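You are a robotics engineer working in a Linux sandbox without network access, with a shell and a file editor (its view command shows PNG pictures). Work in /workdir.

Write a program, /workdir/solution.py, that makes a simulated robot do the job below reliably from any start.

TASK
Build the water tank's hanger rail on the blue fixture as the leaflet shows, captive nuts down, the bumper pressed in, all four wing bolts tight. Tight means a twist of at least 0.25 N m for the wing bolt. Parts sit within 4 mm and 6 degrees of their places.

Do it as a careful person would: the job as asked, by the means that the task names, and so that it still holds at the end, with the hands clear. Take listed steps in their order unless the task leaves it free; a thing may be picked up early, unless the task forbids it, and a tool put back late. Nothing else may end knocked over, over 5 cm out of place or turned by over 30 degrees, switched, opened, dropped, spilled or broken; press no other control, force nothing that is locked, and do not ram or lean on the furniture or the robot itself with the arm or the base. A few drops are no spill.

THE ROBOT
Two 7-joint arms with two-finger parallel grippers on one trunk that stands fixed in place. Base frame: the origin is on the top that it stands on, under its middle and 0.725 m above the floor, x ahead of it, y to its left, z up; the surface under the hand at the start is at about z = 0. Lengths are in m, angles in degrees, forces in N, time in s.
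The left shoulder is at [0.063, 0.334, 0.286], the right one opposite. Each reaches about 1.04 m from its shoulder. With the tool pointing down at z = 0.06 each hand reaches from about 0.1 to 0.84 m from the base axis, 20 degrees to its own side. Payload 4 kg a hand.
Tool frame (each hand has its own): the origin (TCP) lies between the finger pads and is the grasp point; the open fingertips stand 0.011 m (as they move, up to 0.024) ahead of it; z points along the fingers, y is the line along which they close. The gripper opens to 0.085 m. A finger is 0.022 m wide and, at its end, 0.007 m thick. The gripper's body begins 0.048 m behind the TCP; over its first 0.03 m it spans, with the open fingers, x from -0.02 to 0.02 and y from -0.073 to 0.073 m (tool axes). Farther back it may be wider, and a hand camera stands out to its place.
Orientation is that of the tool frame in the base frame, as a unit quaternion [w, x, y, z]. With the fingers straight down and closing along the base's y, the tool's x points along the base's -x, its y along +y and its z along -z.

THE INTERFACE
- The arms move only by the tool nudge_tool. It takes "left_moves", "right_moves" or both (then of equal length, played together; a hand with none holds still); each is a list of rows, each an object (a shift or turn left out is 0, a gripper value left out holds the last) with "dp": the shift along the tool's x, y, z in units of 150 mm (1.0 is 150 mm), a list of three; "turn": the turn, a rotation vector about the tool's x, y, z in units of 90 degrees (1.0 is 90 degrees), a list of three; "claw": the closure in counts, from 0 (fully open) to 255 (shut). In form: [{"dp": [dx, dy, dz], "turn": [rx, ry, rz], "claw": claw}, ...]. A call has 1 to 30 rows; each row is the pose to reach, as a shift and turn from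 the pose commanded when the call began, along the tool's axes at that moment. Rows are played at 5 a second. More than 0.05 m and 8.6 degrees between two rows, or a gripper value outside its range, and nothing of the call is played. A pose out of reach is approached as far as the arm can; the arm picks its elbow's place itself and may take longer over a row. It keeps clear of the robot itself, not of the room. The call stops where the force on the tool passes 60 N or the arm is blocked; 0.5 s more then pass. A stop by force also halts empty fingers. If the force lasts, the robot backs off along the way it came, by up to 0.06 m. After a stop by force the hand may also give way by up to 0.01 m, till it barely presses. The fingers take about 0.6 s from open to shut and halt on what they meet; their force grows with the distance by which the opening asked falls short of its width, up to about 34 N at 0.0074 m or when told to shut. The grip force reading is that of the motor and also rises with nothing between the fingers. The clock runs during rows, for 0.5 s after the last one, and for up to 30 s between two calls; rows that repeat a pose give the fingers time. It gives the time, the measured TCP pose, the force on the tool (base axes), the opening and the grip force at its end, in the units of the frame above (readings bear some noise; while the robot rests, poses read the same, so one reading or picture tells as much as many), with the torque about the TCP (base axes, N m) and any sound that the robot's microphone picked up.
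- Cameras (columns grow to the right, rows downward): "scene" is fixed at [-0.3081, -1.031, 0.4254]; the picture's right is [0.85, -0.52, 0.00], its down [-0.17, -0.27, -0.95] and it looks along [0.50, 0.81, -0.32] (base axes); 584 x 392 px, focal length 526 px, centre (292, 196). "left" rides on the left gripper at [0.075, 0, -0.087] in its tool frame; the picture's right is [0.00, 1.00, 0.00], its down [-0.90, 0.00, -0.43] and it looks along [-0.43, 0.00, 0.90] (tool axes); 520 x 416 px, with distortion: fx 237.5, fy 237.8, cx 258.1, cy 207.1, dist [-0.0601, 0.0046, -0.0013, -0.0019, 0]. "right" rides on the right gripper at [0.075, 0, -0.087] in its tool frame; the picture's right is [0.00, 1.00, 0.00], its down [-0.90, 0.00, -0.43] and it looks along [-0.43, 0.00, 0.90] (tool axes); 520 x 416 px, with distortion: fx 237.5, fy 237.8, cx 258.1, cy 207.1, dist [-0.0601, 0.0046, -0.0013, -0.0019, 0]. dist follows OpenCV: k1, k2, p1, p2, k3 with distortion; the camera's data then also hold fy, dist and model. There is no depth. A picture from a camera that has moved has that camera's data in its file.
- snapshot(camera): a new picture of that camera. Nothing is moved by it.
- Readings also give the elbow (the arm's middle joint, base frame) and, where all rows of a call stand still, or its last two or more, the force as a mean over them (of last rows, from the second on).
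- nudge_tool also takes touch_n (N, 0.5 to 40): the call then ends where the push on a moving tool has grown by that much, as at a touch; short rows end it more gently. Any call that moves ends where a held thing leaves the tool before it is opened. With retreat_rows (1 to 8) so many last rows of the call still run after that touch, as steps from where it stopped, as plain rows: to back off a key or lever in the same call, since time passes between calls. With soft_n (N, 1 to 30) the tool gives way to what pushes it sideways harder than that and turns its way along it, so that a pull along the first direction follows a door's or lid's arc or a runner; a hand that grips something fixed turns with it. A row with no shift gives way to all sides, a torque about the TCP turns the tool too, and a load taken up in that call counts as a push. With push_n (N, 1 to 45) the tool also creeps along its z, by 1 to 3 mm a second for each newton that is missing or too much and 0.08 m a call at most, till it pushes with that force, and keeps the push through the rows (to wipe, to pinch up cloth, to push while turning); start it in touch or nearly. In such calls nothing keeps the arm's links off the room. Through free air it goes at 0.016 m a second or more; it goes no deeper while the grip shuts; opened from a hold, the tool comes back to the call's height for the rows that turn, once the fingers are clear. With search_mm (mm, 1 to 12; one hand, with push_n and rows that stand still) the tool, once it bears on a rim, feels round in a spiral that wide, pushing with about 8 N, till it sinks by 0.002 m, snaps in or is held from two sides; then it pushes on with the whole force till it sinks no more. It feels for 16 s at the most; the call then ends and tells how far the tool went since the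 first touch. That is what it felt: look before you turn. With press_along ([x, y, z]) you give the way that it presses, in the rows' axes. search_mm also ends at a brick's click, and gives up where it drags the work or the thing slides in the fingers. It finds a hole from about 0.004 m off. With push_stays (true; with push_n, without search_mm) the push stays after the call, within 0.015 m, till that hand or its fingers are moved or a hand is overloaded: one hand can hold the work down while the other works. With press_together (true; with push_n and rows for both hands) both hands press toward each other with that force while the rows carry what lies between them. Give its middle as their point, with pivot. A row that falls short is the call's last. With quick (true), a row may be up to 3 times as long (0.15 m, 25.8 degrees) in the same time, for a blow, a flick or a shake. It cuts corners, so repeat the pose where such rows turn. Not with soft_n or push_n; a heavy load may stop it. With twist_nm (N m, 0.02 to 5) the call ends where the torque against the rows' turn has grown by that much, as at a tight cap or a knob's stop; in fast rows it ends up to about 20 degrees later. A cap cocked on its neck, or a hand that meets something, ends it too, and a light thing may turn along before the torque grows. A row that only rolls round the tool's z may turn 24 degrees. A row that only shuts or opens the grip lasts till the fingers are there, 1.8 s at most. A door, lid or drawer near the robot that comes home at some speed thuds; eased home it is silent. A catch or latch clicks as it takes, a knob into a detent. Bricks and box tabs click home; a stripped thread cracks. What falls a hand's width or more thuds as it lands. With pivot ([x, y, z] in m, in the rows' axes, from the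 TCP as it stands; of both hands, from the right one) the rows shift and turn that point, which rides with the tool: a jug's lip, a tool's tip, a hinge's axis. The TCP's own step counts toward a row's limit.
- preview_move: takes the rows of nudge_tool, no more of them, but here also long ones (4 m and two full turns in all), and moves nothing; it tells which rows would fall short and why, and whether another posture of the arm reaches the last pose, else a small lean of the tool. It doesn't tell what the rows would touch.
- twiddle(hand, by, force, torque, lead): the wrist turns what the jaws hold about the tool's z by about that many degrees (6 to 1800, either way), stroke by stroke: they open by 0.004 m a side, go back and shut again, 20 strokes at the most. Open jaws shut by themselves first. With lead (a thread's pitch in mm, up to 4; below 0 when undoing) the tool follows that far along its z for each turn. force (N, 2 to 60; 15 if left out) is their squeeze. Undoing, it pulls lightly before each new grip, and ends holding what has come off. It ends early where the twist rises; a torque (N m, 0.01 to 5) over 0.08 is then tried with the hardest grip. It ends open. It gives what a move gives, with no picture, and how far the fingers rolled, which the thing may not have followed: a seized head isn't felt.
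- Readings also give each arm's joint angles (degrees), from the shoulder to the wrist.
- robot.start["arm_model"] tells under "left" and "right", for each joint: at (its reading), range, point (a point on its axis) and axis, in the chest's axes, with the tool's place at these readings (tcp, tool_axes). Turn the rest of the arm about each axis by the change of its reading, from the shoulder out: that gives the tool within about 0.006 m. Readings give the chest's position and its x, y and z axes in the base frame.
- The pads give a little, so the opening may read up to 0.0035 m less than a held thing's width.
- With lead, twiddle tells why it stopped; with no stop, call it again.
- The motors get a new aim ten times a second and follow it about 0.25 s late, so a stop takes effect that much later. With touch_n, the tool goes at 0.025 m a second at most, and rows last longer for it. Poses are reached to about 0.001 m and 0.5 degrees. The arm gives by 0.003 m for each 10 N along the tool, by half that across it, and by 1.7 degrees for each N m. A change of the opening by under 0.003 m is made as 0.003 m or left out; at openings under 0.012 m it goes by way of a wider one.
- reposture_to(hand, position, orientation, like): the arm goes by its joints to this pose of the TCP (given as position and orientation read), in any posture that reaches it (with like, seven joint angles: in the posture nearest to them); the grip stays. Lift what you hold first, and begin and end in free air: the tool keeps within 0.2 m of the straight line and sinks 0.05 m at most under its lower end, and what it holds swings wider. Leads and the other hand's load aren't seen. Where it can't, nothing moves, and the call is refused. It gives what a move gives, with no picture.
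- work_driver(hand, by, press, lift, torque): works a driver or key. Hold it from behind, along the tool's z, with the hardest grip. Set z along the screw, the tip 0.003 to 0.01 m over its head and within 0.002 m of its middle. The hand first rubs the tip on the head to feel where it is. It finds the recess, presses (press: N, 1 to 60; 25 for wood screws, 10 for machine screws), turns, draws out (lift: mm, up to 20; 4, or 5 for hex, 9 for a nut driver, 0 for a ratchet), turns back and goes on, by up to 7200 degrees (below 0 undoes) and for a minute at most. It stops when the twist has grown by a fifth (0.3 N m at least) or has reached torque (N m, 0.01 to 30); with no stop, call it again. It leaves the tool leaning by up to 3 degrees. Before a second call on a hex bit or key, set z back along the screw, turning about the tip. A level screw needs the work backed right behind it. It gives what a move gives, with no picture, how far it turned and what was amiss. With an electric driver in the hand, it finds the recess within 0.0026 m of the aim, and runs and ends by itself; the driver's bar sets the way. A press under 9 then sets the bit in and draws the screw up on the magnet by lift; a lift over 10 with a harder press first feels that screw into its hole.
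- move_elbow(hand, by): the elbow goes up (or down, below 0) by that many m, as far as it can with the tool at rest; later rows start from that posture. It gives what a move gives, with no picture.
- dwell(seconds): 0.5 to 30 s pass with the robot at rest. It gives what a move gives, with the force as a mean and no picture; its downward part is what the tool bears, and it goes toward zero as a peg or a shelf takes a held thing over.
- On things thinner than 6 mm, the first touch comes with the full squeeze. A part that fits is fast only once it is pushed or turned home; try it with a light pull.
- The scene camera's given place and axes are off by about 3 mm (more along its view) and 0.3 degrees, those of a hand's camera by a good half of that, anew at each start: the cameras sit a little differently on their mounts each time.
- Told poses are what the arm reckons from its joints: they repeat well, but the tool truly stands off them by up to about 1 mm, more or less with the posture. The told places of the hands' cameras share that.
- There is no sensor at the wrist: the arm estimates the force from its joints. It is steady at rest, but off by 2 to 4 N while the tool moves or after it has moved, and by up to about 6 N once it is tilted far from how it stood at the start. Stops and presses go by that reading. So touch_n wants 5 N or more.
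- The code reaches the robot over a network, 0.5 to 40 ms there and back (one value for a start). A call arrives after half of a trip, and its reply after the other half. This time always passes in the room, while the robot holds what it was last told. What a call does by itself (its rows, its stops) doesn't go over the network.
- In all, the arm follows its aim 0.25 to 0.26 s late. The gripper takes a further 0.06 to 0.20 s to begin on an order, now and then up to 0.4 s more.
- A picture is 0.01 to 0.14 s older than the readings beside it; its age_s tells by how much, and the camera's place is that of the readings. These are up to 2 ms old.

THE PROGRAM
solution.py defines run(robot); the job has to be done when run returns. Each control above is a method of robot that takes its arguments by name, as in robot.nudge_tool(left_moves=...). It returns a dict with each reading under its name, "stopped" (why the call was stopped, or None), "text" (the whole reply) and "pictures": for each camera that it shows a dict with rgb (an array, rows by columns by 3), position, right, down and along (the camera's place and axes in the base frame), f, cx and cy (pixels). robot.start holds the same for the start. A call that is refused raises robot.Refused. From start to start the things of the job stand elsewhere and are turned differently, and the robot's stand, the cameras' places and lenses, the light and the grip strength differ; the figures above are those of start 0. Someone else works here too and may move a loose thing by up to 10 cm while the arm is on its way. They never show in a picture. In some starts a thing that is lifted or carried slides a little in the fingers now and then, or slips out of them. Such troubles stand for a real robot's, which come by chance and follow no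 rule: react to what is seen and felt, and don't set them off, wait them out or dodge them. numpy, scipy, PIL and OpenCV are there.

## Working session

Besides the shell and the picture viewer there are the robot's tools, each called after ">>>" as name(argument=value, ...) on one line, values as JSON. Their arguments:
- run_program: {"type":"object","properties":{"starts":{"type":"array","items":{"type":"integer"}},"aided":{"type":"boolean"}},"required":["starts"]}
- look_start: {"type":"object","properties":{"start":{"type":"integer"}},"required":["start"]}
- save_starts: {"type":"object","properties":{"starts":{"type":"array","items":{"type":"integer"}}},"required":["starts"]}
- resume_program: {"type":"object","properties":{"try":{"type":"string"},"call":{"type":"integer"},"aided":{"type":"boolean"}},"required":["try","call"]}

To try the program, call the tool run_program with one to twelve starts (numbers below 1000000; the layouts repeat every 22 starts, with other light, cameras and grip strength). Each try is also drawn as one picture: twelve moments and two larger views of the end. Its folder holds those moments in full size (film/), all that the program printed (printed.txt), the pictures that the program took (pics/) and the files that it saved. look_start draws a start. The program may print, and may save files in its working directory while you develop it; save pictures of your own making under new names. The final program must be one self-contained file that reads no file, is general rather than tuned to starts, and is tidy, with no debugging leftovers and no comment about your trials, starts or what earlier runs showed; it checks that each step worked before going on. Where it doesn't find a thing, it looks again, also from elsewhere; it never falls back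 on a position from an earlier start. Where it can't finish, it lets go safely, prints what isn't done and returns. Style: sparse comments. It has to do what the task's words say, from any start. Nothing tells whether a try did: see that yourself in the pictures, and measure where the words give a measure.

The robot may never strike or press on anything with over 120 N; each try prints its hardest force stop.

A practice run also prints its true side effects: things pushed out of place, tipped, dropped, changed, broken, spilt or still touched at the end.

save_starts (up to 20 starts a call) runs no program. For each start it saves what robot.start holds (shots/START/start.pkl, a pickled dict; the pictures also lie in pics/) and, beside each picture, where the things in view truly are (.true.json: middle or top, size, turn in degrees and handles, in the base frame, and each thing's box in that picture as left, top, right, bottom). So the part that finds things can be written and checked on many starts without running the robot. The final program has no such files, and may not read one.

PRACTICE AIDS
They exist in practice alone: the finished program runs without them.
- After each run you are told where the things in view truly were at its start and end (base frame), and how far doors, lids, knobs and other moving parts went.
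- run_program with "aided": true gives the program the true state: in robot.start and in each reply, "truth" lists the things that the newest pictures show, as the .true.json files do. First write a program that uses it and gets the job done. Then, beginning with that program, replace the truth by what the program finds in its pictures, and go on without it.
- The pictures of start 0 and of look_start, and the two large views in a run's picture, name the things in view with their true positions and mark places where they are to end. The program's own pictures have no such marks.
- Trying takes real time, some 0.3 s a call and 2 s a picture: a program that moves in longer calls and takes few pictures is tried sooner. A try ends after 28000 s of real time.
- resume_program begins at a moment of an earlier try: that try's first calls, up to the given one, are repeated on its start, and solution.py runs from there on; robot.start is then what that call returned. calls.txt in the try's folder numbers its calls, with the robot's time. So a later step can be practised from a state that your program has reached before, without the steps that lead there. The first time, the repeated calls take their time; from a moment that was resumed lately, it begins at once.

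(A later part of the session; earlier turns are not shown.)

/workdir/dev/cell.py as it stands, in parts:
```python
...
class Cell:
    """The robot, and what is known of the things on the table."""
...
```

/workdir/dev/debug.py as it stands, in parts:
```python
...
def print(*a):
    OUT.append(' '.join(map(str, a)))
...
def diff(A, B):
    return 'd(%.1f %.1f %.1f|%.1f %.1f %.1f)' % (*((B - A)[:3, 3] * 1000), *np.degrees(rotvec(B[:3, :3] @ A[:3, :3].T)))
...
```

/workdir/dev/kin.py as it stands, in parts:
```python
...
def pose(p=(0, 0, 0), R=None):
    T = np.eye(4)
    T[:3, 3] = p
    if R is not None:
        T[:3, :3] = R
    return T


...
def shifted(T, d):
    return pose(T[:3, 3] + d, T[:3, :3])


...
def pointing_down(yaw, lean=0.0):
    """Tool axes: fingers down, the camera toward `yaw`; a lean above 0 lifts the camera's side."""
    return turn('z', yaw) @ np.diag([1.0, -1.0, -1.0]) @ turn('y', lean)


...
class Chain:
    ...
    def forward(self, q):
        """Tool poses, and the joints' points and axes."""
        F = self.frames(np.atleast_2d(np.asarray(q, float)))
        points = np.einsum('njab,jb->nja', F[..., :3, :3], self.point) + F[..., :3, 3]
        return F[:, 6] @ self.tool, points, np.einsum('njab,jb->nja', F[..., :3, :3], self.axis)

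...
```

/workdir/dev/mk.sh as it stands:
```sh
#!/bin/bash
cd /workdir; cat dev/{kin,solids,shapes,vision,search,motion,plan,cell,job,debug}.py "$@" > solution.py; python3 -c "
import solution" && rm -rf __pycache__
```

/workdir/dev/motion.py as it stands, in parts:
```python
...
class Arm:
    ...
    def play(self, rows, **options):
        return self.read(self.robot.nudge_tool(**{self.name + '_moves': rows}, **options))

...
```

View /tmp/a.png

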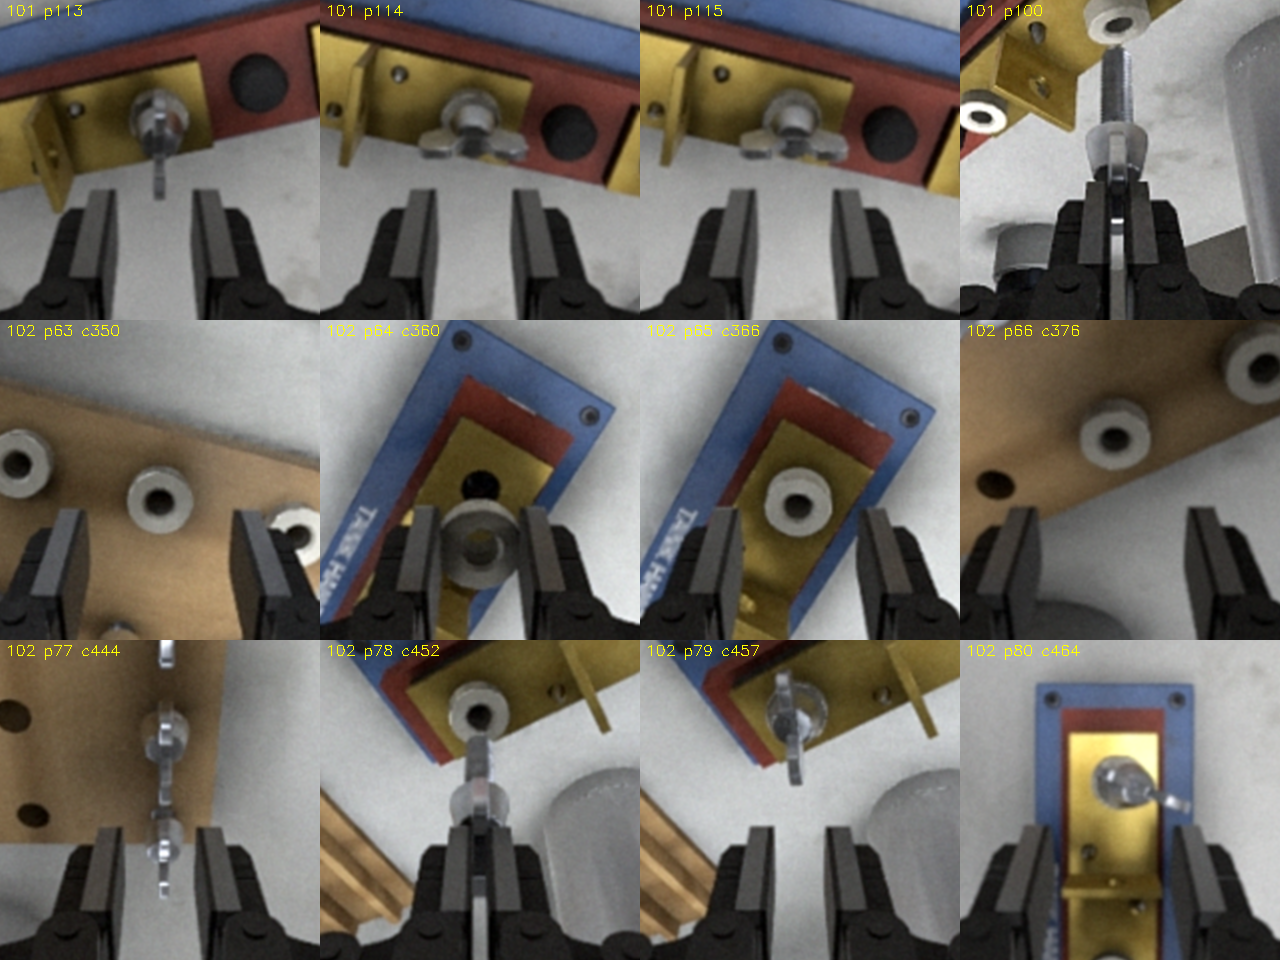

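```bash
cd /workdir; show(){ awk -v a=$2 -v b=$3 '{ if (match($0,/c[0-9]+ /)) {n=substr($0,RSTART+1,RLENGTH-2)+0; if (n>=a && n<=b) print } }' runs/$1/out.txt | sed "s/nudge //; s/(right hand)//; s/(left hand)//; s/; the commanded.*//" | cut -c1-${4:-200}; }; declare -f show > dev/show.sh; show 034_start101 536 550 260; echo; show 034_start102 451 457; echo; show 034_start104 478 484 260; echo; show 034_start104 322 335
```

```text
* [c536 p99] refit wing bolt (95.5 -435.5 41.0|113.4 t0.0) d(1.2 -0.3 0.0|0.0 0.0 -0.9) met 0.72 n112 
  c537 t1249 r  p[98.1, -441.8, 105.3] f[4.0, 0.0, 0.0] m[-0.31, 0.25, 0.2] w20.2 g0  
  c538 t1250 r {'touch_n': 10} p[98.1, -441.7, 83.4] f[2.0, 1.0, 0.0] m[-0.35, 0.19, 0.14] w20.2 g0  
  c539 t1252 r  p[98.1, -441.7, 83.4] f[2.0, 1.0, 0.0] m[-0.38, 0.19, 0.14] w4.3 g31  
  c540 t1253 r  p[98.2, -441.9, 128.7] f[3.0, 1.0, -2.0] m[-0.18, 0.22, 0.09] w4.3 g31  
  c541 t1254 r  p[98.1, -442.0, 197.2] f[3.0, 1.0, -3.0] m[-0.08, 0.32, 0.05] w4.3 g31  
  c542 t1257 repos r  p[214.8, -324.0, 210.3] f[2.0, 1.0, -1.0] m[-0.3, 0.21, 0.19] w4.3 g31  
  c543 t1258 r  p[214.5, -324.5, 168.6] f[2.0, 2.0, -1.0] m[-0.39, 0.11, 0.22] w4.3 g31  
* [c544 p100] refit wing bolt (210.1 -319.8 126.4|135.1 t0.3) d(0.2 0.3 0.2|0.0 0.0 0.0) met 0.70 n91 
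* [c544 p100] refit wing bolt (210.3 -320.0 127.3|135.1 t0.6) d(0.4 0.1 1.2|-0.2 -0.2 -0.0) met 0.71 n87 
* [c544 p100] refit bush (207.2 -317.1 61.0|-179.9 t0.0) d(-3.0 2.2 0.0|0.0 0.0 0.0) met 0.50 n69 
  c545 t1260 r {'touch_n': 10} p[214.8, -324.0, 152.3] f[3.0, 1.0, -0.0] m[-0.25, 0.23, 0.23] w4.3 g30  
  c546 t1261 r {'touch_n': 8} p[215.6, -323.9, 152.1] f[2.0, 1.0, 1.0] m[-0.22, 0.12, 0.14] w4.3 g31 STOP stopped in row 3 : the force on the tool changed by as much as was asked 
* [c546 p100] short 0.0317
  c547 t1268 r {'push_n': 10, 'search_mm': 4} p[215.7, -323.9, 119.3] f[3.0, 0.0, 0.0] m[0.02, 0.36, 0.16] w4.3 g31 STOP stopped in row 3 : it sank and bears again, or is held from two sides the right tool went since the first touch: [-0.0004, 0.0001, -0.0324]
* [c547 p100] searched -0.0011
  c548 t1269 r  p[215.7, -323.9, 119.3] f[3.0, 0.0, -0.0] m[0.01, 0.43, 0.13] w14.0 g0  
  c549 t1270 r  p[215.8, -324.4, 159.5] f[2.0, 1.0, -1.0] m[-0.37, 0.14, 0.24] w14.0 g0  
* [c550 p101] refit wing bolt (209.9 -319.2 78.0|134.8 t1.3) d(-0.2 0.0 -0.0|-0.3 1.3 -0.3) met 0.86 n109 
* [c550 p101] plan wing bolt right lean -22 grip 4 from (116.5 -484.5 41.0|114.3 t0.0) to (210.0 -229.3 78.0|165.1 t0.0) cost 2.1

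  c451 t953 r  p[212.3, 348.1, 168.2] f[1.0, 0.0, 0.0] m[-0.1, 0.26, -0.15] w4.3 g35  
* [c452 p78] refit wing bolt (209.8 349.8 126.1|-29.9 t0.2) d(0.0 0.3 -0.0|0.2 0.3 0.0) met 0.68 n67 
* [c452 p78] refit wing bolt (209.4 350.0 124.4|-29.9 t0.9) d(-0.3 0.5 -1.7|0.5 0.9 0.0) met 0.74 n69 
* [c452 p78] refit bush (209.3 349.1 61.0|15.0 t0.0) d(-0.7 -0.9 0.0|0.0 0.0 -0.0) met 0.77 n66 
  c453 t955 r {'touch_n': 10} p[212.0, 347.6, 152.5] f[1.0, -1.0, -1.0] m[0.14, 0.34, -0.1] w4.3 g36  
  c454 t958 r {'touch_n': 8} p[212.9, 349.2, 126.4] f[1.0, -0.0, 4.0] m[-0.13, 0.22, -0.07] w4.3 g36  
* [c454 p78] short 0.0063
  c455 t960 r  p[213.1, 349.2, 124.4] f[1.0, -0.0, 0.0] m[-0.01, 0.3, -0.15] w13.9 g0  
  c456 t961 r  p[213.0, 349.3, 164.8] f[1.0, -0.0, -0.0] m[-0.07, 0.28, -0.14] w13.9 g0  
* [c457 p79] refit wing bolt (209.6 349.0 77.7|-26.6 t4.8) d(-0.3 -1.0 -0.3|0.3 -4.8 3.5) met 0.47 n106 

  c478 t997 r {'touch_n': 10} p[209.1, 258.8, 150.8] f[1.0, -0.0, 1.0] m[0.04, 0.29, 0.09] w4.4 g29  
  c479 t998 r {'touch_n': 10} p[207.8, 259.9, 149.7] f[0.0, -1.0, 1.0] m[0.2, 0.01, 0.29] w4.4 g29  
  c480 t1001 r {'touch_n': 8} p[209.0, 260.2, 125.7] f[0.0, -4.0, 6.0] m[0.21, 0.33, -0.06] w3.9 g28  
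* [c480 p84] short 0.0075
  c481 t1018 r {'push_n': 10, 'search_mm': 4} p[211.6, 258.4, 125.7] f[-4.0, 8.0, 7.0] m[0.08, 0.46, -0.05] w4.4 g28  the right tool went since the first touch: [0.0025, -0.0019, -0.0001]
* [c481 p84] searched 0.0075
  c482 t1019 r  p[211.9, 258.5, 125.4] f[-1.0, -1.0, -0.0] m[0.15, 0.12, 0.17] w14.0 g0  
  c483 t1020 r  p[216.8, 252.1, 159.0] f[-0.0, 0.0, -1.0] m[0.04, -0.03, 0.0] w14.0 g0  
* [c484 p85] refit wing bolt (210.1 259.8 77.8|89.3 t1.8) d(0.8 -0.2 -0.2|1.2 -1.4 -0.7) met 0.77 n101 
* [c484 p85] plan wing bolt right lean 0 grip 4 from (194.3 -94.3 41.0|105.3 t0.0) to (209.3 169.9 78.0|150.0 t0.0) cost 0.9

  c322 t697 repos r  p[212.1, 261.0, 178.3] f[1.0, 0.0, 0.0] m[-0.08, 0.14, -0.02] w22.3 g32  
  c323 t698 r  p[211.8, 260.7, 135.0] f[1.0, -0.0, -0.0] m[-0.02, 0.15, 0.3] w22.3 g32  
* [c324 p58] refit bush (208.5 260.0 106.9|44.7 t0.4) d(-0.3 0.0 0.2|-0.0 0.2 0.0) met 0.59 n54 
* [c324 p58] refit bush (208.8 260.0 107.3|44.7 t0.6) d(-0.0 0.0 0.7|-0.1 0.3 0.0) met 0.54 n53 
* [c324 p58] refit bracket (208.3 304.5 57.0|-89.9 t0.0) d(-1.0 -0.5 0.0|0.0 0.0 0.2) met 0.92 n199 
  c325 t700 r {'touch_n': 10} p[211.7, 259.9, 100.7] f[0.0, 0.0, 0.0] m[-0.15, -0.21, 0.25] w22.3 g32  
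  c326 t701 r {'touch_n': 10} p[211.1, 260.0, 101.0] f[1.0, -1.0, 0.0] m[0.01, 0.11, -0.04] w22.3 g32  
* [c326 p58] short 0.0116
  c327 t702 r  p[211.1, 260.0, 101.0] f[1.0, -1.0, 0.0] m[0.0, 0.12, -0.04] w33.6 g0  
  c328 t703 r  p[211.2, 259.8, 134.9] f[2.0, -1.0, -1.0] m[0.12, 0.55, 0.05] w33.6 g0  
* [c329 p59] refit bush (209.6 258.7 62.2|46.1 t17.8) d(0.3 -1.2 1.2|-5.6 16.9 0.0) met 0.86 n63 
  c330 t704 r  p[211.7, 260.7, 142.9] f[0.0, 0.0, 0.0] m[-0.16, 0.1, -0.05] w33.6 g0  
  c331 t708 repos r  p[495.9, -141.1, 263.7] f[1.0, 0.0, 1.0] m[0.0, 0.39, 0.03] w33.6 g0  
  c332 t713 repos r  p[320.0, -480.0, 306.2] f[2.0, -0.0, 1.0] m[0.14, 0.4, 0.01] w33.6 g0  
  c333 t717 repos l  p[214.2, 259.8, 154.8] f[-0.0, -0.0, -0.0] m[0.34, -0.12, 0.0] w32.9 g0  
* [c335 p60] refit bush (209.9 259.6 61.1|45.5 t12.2) d(0.6 -0.3 0.1|1.4 12.1 -0.1) met 0.59 n69 
* [c335 p60] TROUBLE a bush does not lie right
```

```bash
cd /workdir; sed -n 446,456p runs/034_start102/calls.txt | cut -c1-400; grep -n "refit bush" runs/034_start101/out.txt | tail -12 | cut -c1-130; for r in runs/034* runs/027* runs/033*; do echo $r $(awk '/\] plan /{k=$5} /\] short/{if(k=="wing") printf "%s ", $5}' $r/out.txt); done; grep -ho "tilt[^,]*" shots/*/pics/*right.true.json | sort | uniq -c | head
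```

```text
446 940.5 s nudge_tool
447 941.6 s nudge_tool
448 942.9 s nudge_tool
449 944.8 s nudge_tool
450 951.7 s reposture_to
451 953.0 s nudge_tool
452 953.0 s snapshot
453 954.6 s nudge_tool
454 958.1 s nudge_tool
455 959.5 s nudge_tool
456 960.8 s nudge_tool
529:* [c520 p95] refit bush (209.7 -49.5 105.6|180.0 t0.3) d(-0.2 -0.1 -0.3|-0.1 -0.0 -0.0) met 0.71 n49 
530:* [c520 p95] refit bush (209.7 -49.0 104.7|180.0 t0.4) d(-0.2 0.4 -1.2|-0.2 -0.1 0.0) met 0.68 n49 
537:* [c525 p96] refit bush (210.2 -48.9 60.0|-179.9 t1.1) d(0.4 0.4 -1.0|0.4 -1.0 -0.0) met 0.96 n67 
540:* [c529 p97] refit bush (210.0 -50.1 60.5|-179.9 t1.7) d(0.1 -0.8 -0.5|1.5 0.6 0.0) met 0.94 n69 
541:* [c529 p97] refit bush (210.1 -140.0 60.6|-179.9 t2.1) d(0.1 -0.8 -0.4|2.1 -0.4 0.0) met 0.98 n65 
542:* [c529 p97] refit bush (211.3 -228.7 60.1|-134.9 t0.7) d(1.3 0.6 -0.9|-0.6 0.2 -0.0) met 1.00 n65 
543:* [c529 p97] refit bush (208.9 -318.8 61.0|-179.6 t15.7) d(-1.2 0.4 0.0|-2.7 -15.4 -0.1) met 0.99 n67 
545:* [c532 p98] refit bush (208.5 -318.0 61.5|-179.9 t4.5) d(-1.7 1.2 0.5|-1.0 -4.4 0.0) met 0.95 n65 
561:* [c544 p100] refit bush (207.2 -317.1 61.0|-179.9 t0.0) d(-3.0 2.2 0.0|0.0 0.0 0.0) met 0.50 n69 
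585:* [c562 p103] refit bush (209.2 -230.0 61.0|-134.9 t0.0) d(-0.9 -0.8 0.0|0.0 0.0 -0.0) met 0.87 n69 
610:* [c583 p107] refit bush (208.5 -139.6 61.0|-179.9 t0.0) d(-1.5 -0.3 0.0|0.0 0.0 0.0) met 0.90 n64 
633:* [c601 p110] refit bush (207.5 -50.2 61.0|-179.9 t0.0) d(-2.3 -0.9 0.0|0.0 0.0 0.0) met 0.44 n66 
runs/034_start101 0.0317 0.0041 0.0041 0.0052
runs/034_start102 0.0063 0.0048 0.0035 0.0042
runs/034_start103 0.0046 0.0046 0.0051 0.0042
runs/034_start104 0.0054 0.0045 0.0075 0.0043
runs/027_start2 0.0020 -0.0006 -0.0001 -0.0002
runs/027_start3 -0.0003 0.0000 -0.0001 -0.0002
runs/027_start4 -0.0001 -0.0003 0.0022 -0.0001
runs/027_start6
runs/033_start10
runs/033_start12 0.0043 0.0042 0.0047 0.0046
runs/033_start7
runs/033_start9
    352 tilt": 0
```

```bash
cd /workdir; cat dev/drop.py | head -40; cat > dev/x1.py <<'E'

def _run(robot):
    cell = Cell(robot)
    arm = cell.arms[0]
    for lean in (0, 22):
        arm.go([pose((0.22, 0.1, 0.22), pointing_down(90, lean))])
        C = arm.chain.forward(arm.joints)[0][0]
        C = [pose((0.22, 0.1, 0.22), pointing_down(90, lean))]
        def rep(tag):
            print('* %s %s' % (tag, diff(C[0], arm.tool)))
        rep('arrive')
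        def go(d, n=1, rest=1, tag='', **o):
            dp = C[0][:3, :3].T @ np.array(d) / 1000
            arm.play([{'dp': (dp / 0.15 * min(1, k / n)).tolist()} for k in range(1, n + rest + 1)], **o)
            C[0] = shifted(C[0], np.array(d) / 1000); rep(tag)
        for _ in range(3): go((0, 0, 0), tag='null')
        cell.reply = robot.dwell(seconds=1); rep('dwell')
        for _ in range(4):
            go((0, 0, -30), 6, tag='down'); go((0, 0, 30), 2, tag='up')
        for _ in range(3):
            go((0, 0, -30), 6, tag='downT', touch_n=10); go((0, 0, 0), tag='null'); go((0, 0, 30), 2, tag='up')
        for _ in range(2):
            go((0, 0, -30), 6, 5, tag='down5'); go((0, 0, 30), 2, 5, tag='up5')
        for d in (0.5, 0.5, 0.5, -0.5, -0.5, -0.5): go((d, 0, 0), tag='x%.1f' % d)
        for d in (1, -1, 1, -1): go((0, d, 0), tag='y%.1f' % d)
E
dev/mk.sh dev/x1.py
```

```text
def resumed_drop(cell):
    rng = np.random.default_rng(int(abs(cell.of(RAIL)[0].T[0, 3]) * 1e5))
    todo = [(st, t) for st in STEPS for t in cell.of(st.kind)]
    pick = lambda kind, n: [x for x in todo if x[0].kind is kind][:n]
    todo = pick(BUMPER, 1) + pick(BOLT, 2) + pick(BUSH, 2) + pick(PLATE, 3) + pick(BRACKET, 1) + pick(PAD, 1) + pick(BOLT, 4)[2:] + pick(BUSH, 4)[2:]
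    for st, thing in todo:
        try:
            goal = cell.fixture.T @ pose((rng.choice(st.places) / 1000, 0, st.height / 1000))
            plan = plan_direct(cell, [thing], [goal]) or plan_relay(cell, thing, [goal])
            if not plan: continue
            take(cell, plan); arm = plan.arm
            u = rng.random()
            if u < 0.5: arm.line(shifted(arm.tool, rng.uniform(0, 0.06) * UP))
            else:
                arm.rise(); arm.line(shifted(arm.tool, (goal - arm.tool)[:3, 3] * (1, 1, 0) * rng.uniform(0.1, 0.7)))
            at = thing.T.copy()
            arm.held = None; thing.lost = True
            arm.play([{'claw': 0, 'dp': [rng.uniform(-.1, .1), 0, 0]}, {}, {}])
            before = STATE['truth']
            first = len(LOG)
            for yaws in ((0, 180), (90, 270)):
                with contextlib.suppress(Trouble): cell.any_view(at[:3, 3] * (1, 1, 0), 0.3, yaws)
            known = [apply(t.T, (0, 0, 0)) for t in cell.of(thing.kind) if not t.lost] + STATE.setdefault(thing.kind.name, [])
            c = [t for l in LOG[first:] for t in l['truth'] if thing.kind.name in t['name'] and all(np.linalg.norm(np.array(t['centre']) - k) > 0.012 for k in known)]
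            t = min(c, key=lambda t: np.linalg.norm(np.array(t['centre']) - at[:3, 3]), default=None)
            if t:
                STATE[thing.kind.name].append(np.array(t['centre']))
                for yaws in ((0, 180), (90, 270)):
                    with contextlib.suppress(Trouble): cell.any_view(np.array(t['centre']), 0.2, yaws)
            print('* DROP', thing.kind.name, fmt(at), 'over source' if u < 0.5 else 'on way', list(range(first, len(LOG))), t and (t['centre'], t['yaw'], t['tilt']))
            checkpoint(cell)
            POINTS[STATE['calls']]['drop'] = dict(kind=thing.kind.name, at=at, pics=list(range(first, len(LOG))), truth=t)
        except Trouble as why:
            print('* TROUBLE', why)
            stand_clear(cell)
def _run(robot):
    cell = Cell(robot); cell.survey(); checkpoint(cell); resumed_drop(cell); stand_clear(cell)
```

>>> run_program(starts=[0], aided=true)

```text
start 0: the program ran to its end; ended at 112 s after 72 calls; force stops 0; side effects: none; picture: runs/035_start0/film.png
truly, at the start (base frame, m): welded anchor plate middle [0.092, 0.114, 0.021], turned -99.0 degrees; welded anchor plate middle [0.185, 0.191, 0.021], turned -99.0 degrees; welded anchor plate middle [0.172, 0.102, 0.021], turned -99.0 degrees; channel rail middle [0.355, -0.212, 0.009], turned -86.0 degrees; rubber pad middle [0.347, 0.109, 0.004], turned -91.0 degrees; strap bracket middle [0.285, -0.484, 0.017], turned -83.0 degrees; rubber pad middle [0.407, 0.115, 0.004], turned -91.0 degrees; strap bracket middle [0.423, -0.523, 0.017], turned -71.0 degrees; flanged bush middle [0.128, -0.421, 0.03], turned -114.0 degrees; flanged bush middle [0.105, -0.47, 0.03], turned -114.0 degrees; flanged bush middle [0.083, -0.519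, 0.03], turned -114.0 degrees; flanged bush middle [0.061, -0.568, 0.03], turned -114.0 degrees; wing bolt middle [0.184, -0.446, 0.036], turned -114.0 degrees; wing bolt middle [0.162, -0.495, 0.036], turned -114.0 degrees; wing bolt middle [0.139, -0.545, 0.036], turned -114.0 degrees; wing bolt middle [0.117, -0.594, 0.036], turned -114.0 degrees
truly, at the end (base frame, m): welded anchor plate middle [0.092, 0.114, 0.021], turned -99.0 degrees; welded anchor plate middle [0.185, 0.191, 0.021], turned -99.0 degrees; welded anchor plate middle [0.172, 0.102, 0.021], turned -99.0 degrees; channel rail middle [0.355, -0.212, 0.009], turned -86.0 degrees; rubber pad middle [0.347, 0.109, 0.004], turned -91.0 degrees; strap bracket middle [0.285, -0.484, 0.017], turned -83.0 degrees; rubber pad middle [0.407, 0.115, 0.004], turned -91.0 degrees; strap bracket middle [0.423, -0.523, 0.017], turned -71.0 degrees; flanged bush middle [0.128, -0.421, 0.03], turned -114.0 degrees; flanged bush middle [0.105, -0.47, 0.03], turned -114.0 degrees; flanged bush middle [0.083, -0.519, 0.03], turned -114.0 degrees; flanged bush middle [0.061, -0.568, 0.03], turned -114.0 degrees; wing bolt middle [0.184, -0.446, 0.036], turned -114.0 degrees; wing bolt middle [0.162, -0.495, 0.036], turned -114.0 degrees; wing bolt middle [0.139, -0.545, 0.036], turned -114.0 degrees; wing bolt middle [0.117, -0.594, 0.036], turned -114.0 degrees
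* y-1.0 d(-0.1 0.1 -0.6|0.1 0.0 0.2)
```

```bash
cd /workdir; grep "^\*\|Error\|Trace" runs/035*/out.txt | sed 's/^\* //' | pr -2 -t -w 130
```

```text
arrive d(0.2 0.5 0.4|0.0 0.0 0.1)				 arrive d(-0.2 0.0 0.2|0.1 -0.1 0.1)
null d(0.2 0.4 0.3|0.0 0.0 0.1)					 null d(-0.1 -0.1 0.2|0.1 0.0 0.2)
null d(0.2 0.4 0.3|0.0 0.0 0.1)					 null d(0.0 -0.1 0.2|0.1 0.0 0.2)
null d(0.2 0.4 0.3|0.0 0.0 0.1)					 null d(0.0 -0.1 0.2|0.1 0.0 0.2)
dwell d(0.2 0.4 0.3|0.0 0.0 0.1)				 dwell d(-0.1 -0.1 0.2|0.1 0.0 0.2)
down d(0.0 0.2 -0.5|0.0 0.0 0.1)				 down d(0.1 0.0 -0.2|0.1 0.0 0.2)
up d(-0.2 -0.2 0.6|-0.2 0.0 0.1)				 up d(-0.3 0.0 0.2|0.0 -0.0 0.1)
down d(0.0 -0.3 0.0|0.0 0.0 0.1)				 down d(0.0 0.4 -0.1|0.0 -0.0 0.1)
up d(-0.1 0.0 0.1|0.0 0.0 0.1)					 up d(0.0 -0.2 0.2|0.0 -0.0 0.2)
down d(-0.2 0.0 0.1|0.0 0.0 0.1)				 down d(0.3 -0.2 0.0|0.1 0.1 0.1)
up d(0.0 0.2 0.2|0.0 0.0 0.1)					 up d(0.1 -0.1 0.3|0.0 -0.0 0.1)
down d(-0.2 0.4 -0.1|0.0 0.0 0.1)				 down d(0.0 0.1 0.1|0.1 0.0 0.2)
up d(0.3 -0.1 -0.3|0.0 0.0 0.1)					 up d(0.0 0.0 0.1|0.0 -0.0 0.2)
downT d(0.1 -0.1 0.0|0.0 0.0 0.1)				 downT d(0.0 0.0 0.1|0.2 -0.0 0.2)
null d(0.2 -0.2 0.2|0.0 0.0 0.1)				 null d(0.0 -0.1 0.3|0.2 -0.0 0.2)
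up d(0.0 0.0 0.0|0.0 0.0 0.1)					 up d(-0.1 0.0 0.1|0.0 -0.0 0.1)
downT d(0.0 -0.2 -0.2|0.0 0.0 0.1)				 downT d(0.1 0.1 -0.3|0.2 -0.0 0.2)
null d(0.1 -0.3 0.1|0.0 0.0 0.1)				 null d(0.1 0.0 -0.1|0.2 -0.0 0.2)
up d(0.0 -0.4 0.2|0.0 0.0 0.1)					 up d(0.2 -0.2 0.2|0.0 -0.0 0.2)
downT d(-0.2 -0.1 -0.5|0.0 0.0 0.1)				 downT d(-0.1 0.0 -0.6|0.1 0.0 0.2)
null d(-0.1 -0.3 -0.2|0.0 0.0 0.1)				 null d(-0.1 -0.1 -0.3|0.1 0.0 0.2)
up d(-0.1 -0.1 0.1|0.0 0.0 0.1)					 up d(-0.3 0.1 0.3|0.0 -0.0 0.1)
down5 d(0.1 0.1 -0.1|0.0 0.0 0.1)				 down5 d(0.2 0.2 -0.1|0.1 0.0 0.2)
up5 d(0.0 0.0 0.2|0.0 0.0 0.1)					 up5 d(-0.1 0.4 -0.4|0.1 0.0 0.2)
down5 d(0.4 -0.3 -0.1|0.0 0.0 0.1)				 down5 d(-0.1 0.4 0.2|0.1 0.0 0.2)
up5 d(-0.2 0.3 -0.2|0.0 0.0 0.1)				 up5 d(0.0 0.2 -0.3|0.1 0.0 0.2)
x0.5 d(0.4 -0.3 -0.1|0.0 0.0 0.1)				 x0.5 d(-0.5 0.1 -0.2|0.1 0.0 0.2)
x0.5 d(-0.2 -0.3 -0.1|0.0 0.0 0.1)				 x0.5 d(-0.2 -0.4 -0.5|0.1 0.0 0.2)
x0.5 d(-0.6 -0.3 -0.1|0.0 0.0 0.1)				 x0.5 d(-0.3 0.6 -0.4|0.1 0.0 0.2)
x-0.5 d(-0.2 -0.3 -0.1|0.0 0.0 0.1)				 x-0.5 d(0.2 0.6 -0.4|0.1 0.0 0.2)
x-0.5 d(0.4 -0.3 -0.1|0.0 0.0 0.1)				 x-0.5 d(0.3 -0.4 -0.4|0.1 0.0 0.2)
x-0.5 d(-0.2 0.3 0.0|0.0 0.0 0.1)				 x-0.5 d(0.1 -0.1 -0.3|0.1 0.0 0.2)
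y1.0 d(0.4 0.2 -0.1|0.0 0.0 0.1)				 y1.0 d(0.5 0.0 -0.3|0.1 0.0 0.2)
y-1.0 d(-0.1 0.3 0.1|0.0 0.0 0.1)				 y-1.0 d(-0.1 -0.1 -0.5|0.1 0.0 0.2)
y1.0 d(0.4 0.0 -0.3|0.0 0.0 0.1)				 y1.0 d(0.6 0.0 -0.5|0.1 0.0 0.2)
y-1.0 d(-0.1 0.2 -0.1|0.0 0.0 0.1)				 y-1.0 d(-0.1 0.1 -0.6|0.1 0.0 0.2)
```

```bash
cd /workdir; . dev/show.sh; show 034_start101 187 194 150; show 034_start101 319 324 150; echo; show 034_start102 210 221 150; show 034_start102 296 302 150;  echo; show 034_start104 199 204 150; grep -c SLIPPED runs/0{1,2}*/out.txt | grep -v ":0"; grep -h SLIPPED runs/0{1,2}*/out.txt | awk '{print $5,$6}' | sed 's/(.*//' | sort | uniq -c
```

```text
* [c187 p35] refit pad (393.0 94.5 0.0|72.9 t0.0) d(-0.2 -0.7 0.0|0.0 0.0 -0.1) met 0.97 n120 
  c188 t405 l  p[393.1, 95.0, 46.3] f[1.0, 1.0, -0.0] m[-0.28, 0.1, 0.2] w56.9 g0  
  c189 t407 l {'touch_n': 10} p[392.8, 94.5, 24.0] f[2.0, 1.0, -0.0] m[0.01, 0.15, 0.15] w56.9 g0  
  c190 t408 l  p[392.9, 94.4, 24.5] f[1.0, 1.0, -1.0] m[0.12, 0.14, 0.08] w38.5 g34  
  c191 t410 l  p[393.2, 93.7, 69.9] f[0.0, 1.0, -2.0] m[-0.12, -0.12, -0.01] w38.5 g33  
  c192 t411 l  p[392.6, 93.4, 145.5] f[2.0, 2.0, -1.0] m[-0.24, 0.18, 0.03] w38.5 g34  
  c193 t414 repos l  p[363.5, -87.1, 157.2] f[-1.0, -2.0, -1.0] m[0.31, -0.04, 0.17] w0.0 g27 STOP stopped : the held thing left the tool heard: thud|
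* [c193 p35] SLIPPED pad (363.5 -87.1 157.2|-100.3 t179.3)
  c194 t415 l  p[368.5, -82.8, 158.0] f[2.0, 1.0, 0.0] m[-0.14, 0.09, 0.19] w84.2 g0  
* [c194 p35] TROUBLE a pad slipped from the fingers
  c319 t776 l  p[302.8, 146.0, 46.2] f[1.0, 2.0, -1.0] m[-0.34, 0.05, 0.31] w56.5 g0  
  c320 t778 l {'touch_n': 10} p[303.3, 145.7, 24.3] f[3.0, 1.0, 0.0] m[-0.18, 0.3, 0.26] w56.5 g0  
  c321 t780 l  p[303.4, 145.6, 24.5] f[2.0, 1.0, -0.0] m[-0.22, 0.22, 0.26] w38.5 g34  
  c322 t782 l  p[303.1, 146.1, 69.7] f[0.0, 1.0, -3.0] m[-0.26, -0.12, -0.11] w38.5 g33  
  c323 t783 l  p[301.9, 145.4, 145.2] f[1.0, 2.0, -3.0] m[-0.2, 0.05, 0.09] w38.5 g33  
  c324 t786 repos l  p[298.3, -155.1, 166.5] f[0.0, 2.0, -1.0] m[-0.23, -0.01, 0.09] w0.0 g26 STOP stopped : the held thing left the tool heard: thud|
* [c324 p59] SLIPPED pad (298.3 -155.1 166.5|-90.6 t179.5)

* [c210 p38] refit pad (420.9 514.0 0.0|104.7 t0.0) d(0.4 -0.2 0.0|0.0 0.0 0.2) met 0.98 n142 
  c211 t448 l  p[419.9, 519.3, 47.7] f[0.0, -1.0, -2.0] m[-0.08, 0.18, 0.08] w56.3 g0  
  c212 t449 l {'touch_n': 10} p[419.8, 520.2, 27.0] f[0.0, -0.0, -1.0] m[-0.05, 0.04, 0.01] w56.3 g0  
  c213 t450 l  p[419.6, 520.4, 27.0] f[0.0, -2.0, -0.0] m[0.25, 0.18, 0.05] w38.3 g39  
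  c214 t452 l  p[418.9, 520.7, 72.1] f[2.0, 0.0, -1.0] m[-0.11, 0.2, -0.2] w38.3 g39  
  c215 t453 l  p[419.1, 519.8, 147.7] f[1.0, -1.0, -0.0] m[0.14, 0.22, -0.04] w0.0 g21 STOP stopped in row 3 : the held thing left the tool 
* [c215 p38] SLIPPED pad (419.1 519.8 147.7|104.1 t142.9)
  c216 t454 l  p[419.4, 519.9, 147.4] f[2.0, -0.0, 0.0] m[0.16, 0.26, -0.06] w84.7 g0  
* [c216 p38] TROUBLE a pad slipped from the fingers
  c217 t455 l  p[419.4, 519.9, 147.4] f[2.0, -1.0, 0.0] m[0.17, 0.26, -0.06] w84.7 g0  
  c218 t461 repos l  p[351.0, 513.8, 178.0] f[1.0, -2.0, -2.0] m[0.24, 0.17, 0.04] w84.7 g0  
  c221 t469 repos l  p[455.9, 574.4, 178.0] f[2.0, -1.0, -2.0] m[0.22, 0.39, -0.15] w84.7 g0  
  c296 t642 r  p[286.8, -49.8, 59.9] f[0.0, -0.0, -0.0] m[0.11, 0.01, -0.01] w20.0 g0  
  c297 t644 r {'touch_n': 10} p[286.1, -49.3, 39.3] f[0.0, -1.0, 1.0] m[0.27, 0.06, -0.03] w20.0 g0  
  c298 t645 r  p[286.1, -49.2, 39.4] f[0.0, -1.0, 1.0] m[0.34, 0.02, -0.07] w4.1 g36  
  c299 t647 r  p[286.1, -49.3, 84.5] f[0.0, 1.0, -0.0] m[-0.06, 0.05, -0.16] w0.0 g31 STOP stopped in row 5 : the held thing left the tool 
* [c299 p52] SLIPPED bracket (286.1 -49.3 84.5|13.2 t179.7)
  c300 t648 r  p[286.1, -49.3, 84.4] f[0.0, 1.0, -0.0] m[-0.05, 0.04, -0.17] w84.7 g0  
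* [c300 p52] TROUBLE a bracket slipped from the fingers
  c301 t649 r  p[286.1, -49.3, 84.4] f[0.0, 1.0, -0.0] m[-0.05, 0.01, -0.17] w84.7 g0  
  c302 t650 r  p[286.0, -49.7, 129.1] f[-0.0, -0.0, -1.0] m[0.15, -0.05, -0.2] w84.7 g0  

  c199 t434 l  p[399.5, 540.7, 48.3] f[-1.0, -1.0, -1.0] m[0.27, -0.15, 0.13] w55.9 g0  
  c200 t436 l {'touch_n': 10} p[399.3, 540.6, 25.9] f[-1.0, 0.0, -1.0] m[0.16, -0.19, 0.13] w55.9 g0  
  c201 t438 l  p[399.9, 540.6, 26.4] f[-1.0, 0.0, -1.0] m[0.1, -0.24, 0.06] w38.4 g32  
  c202 t439 l  p[399.4, 540.4, 71.4] f[-2.0, -1.0, -2.0] m[0.29, -0.19, -0.08] w38.4 g31  
  c203 t441 l  p[399.4, 540.8, 147.1] f[-1.0, 0.0, -3.0] m[0.17, -0.12, -0.2] w38.4 g31  
  c204 t442 repos l  p[412.3, 493.9, 148.2] f[-1.0, 0.0, -1.0] m[0.08, -0.17, 0.0] w0.0 g25 STOP stopped : the held thing left the tool heard: thud|st
* [c204 p36] SLIPPED pad (412.3 493.9 148.2|-94.7 t168.3)
runs/019_start1/out.txt:1
runs/025_start0/out.txt:1
runs/025_start1/out.txt:1
runs/025_start8/out.txt:1
runs/026_start1/out.txt:1
      1 anchor plate
      2 bracket 
      1 bumper 
      1 wing bolt
```

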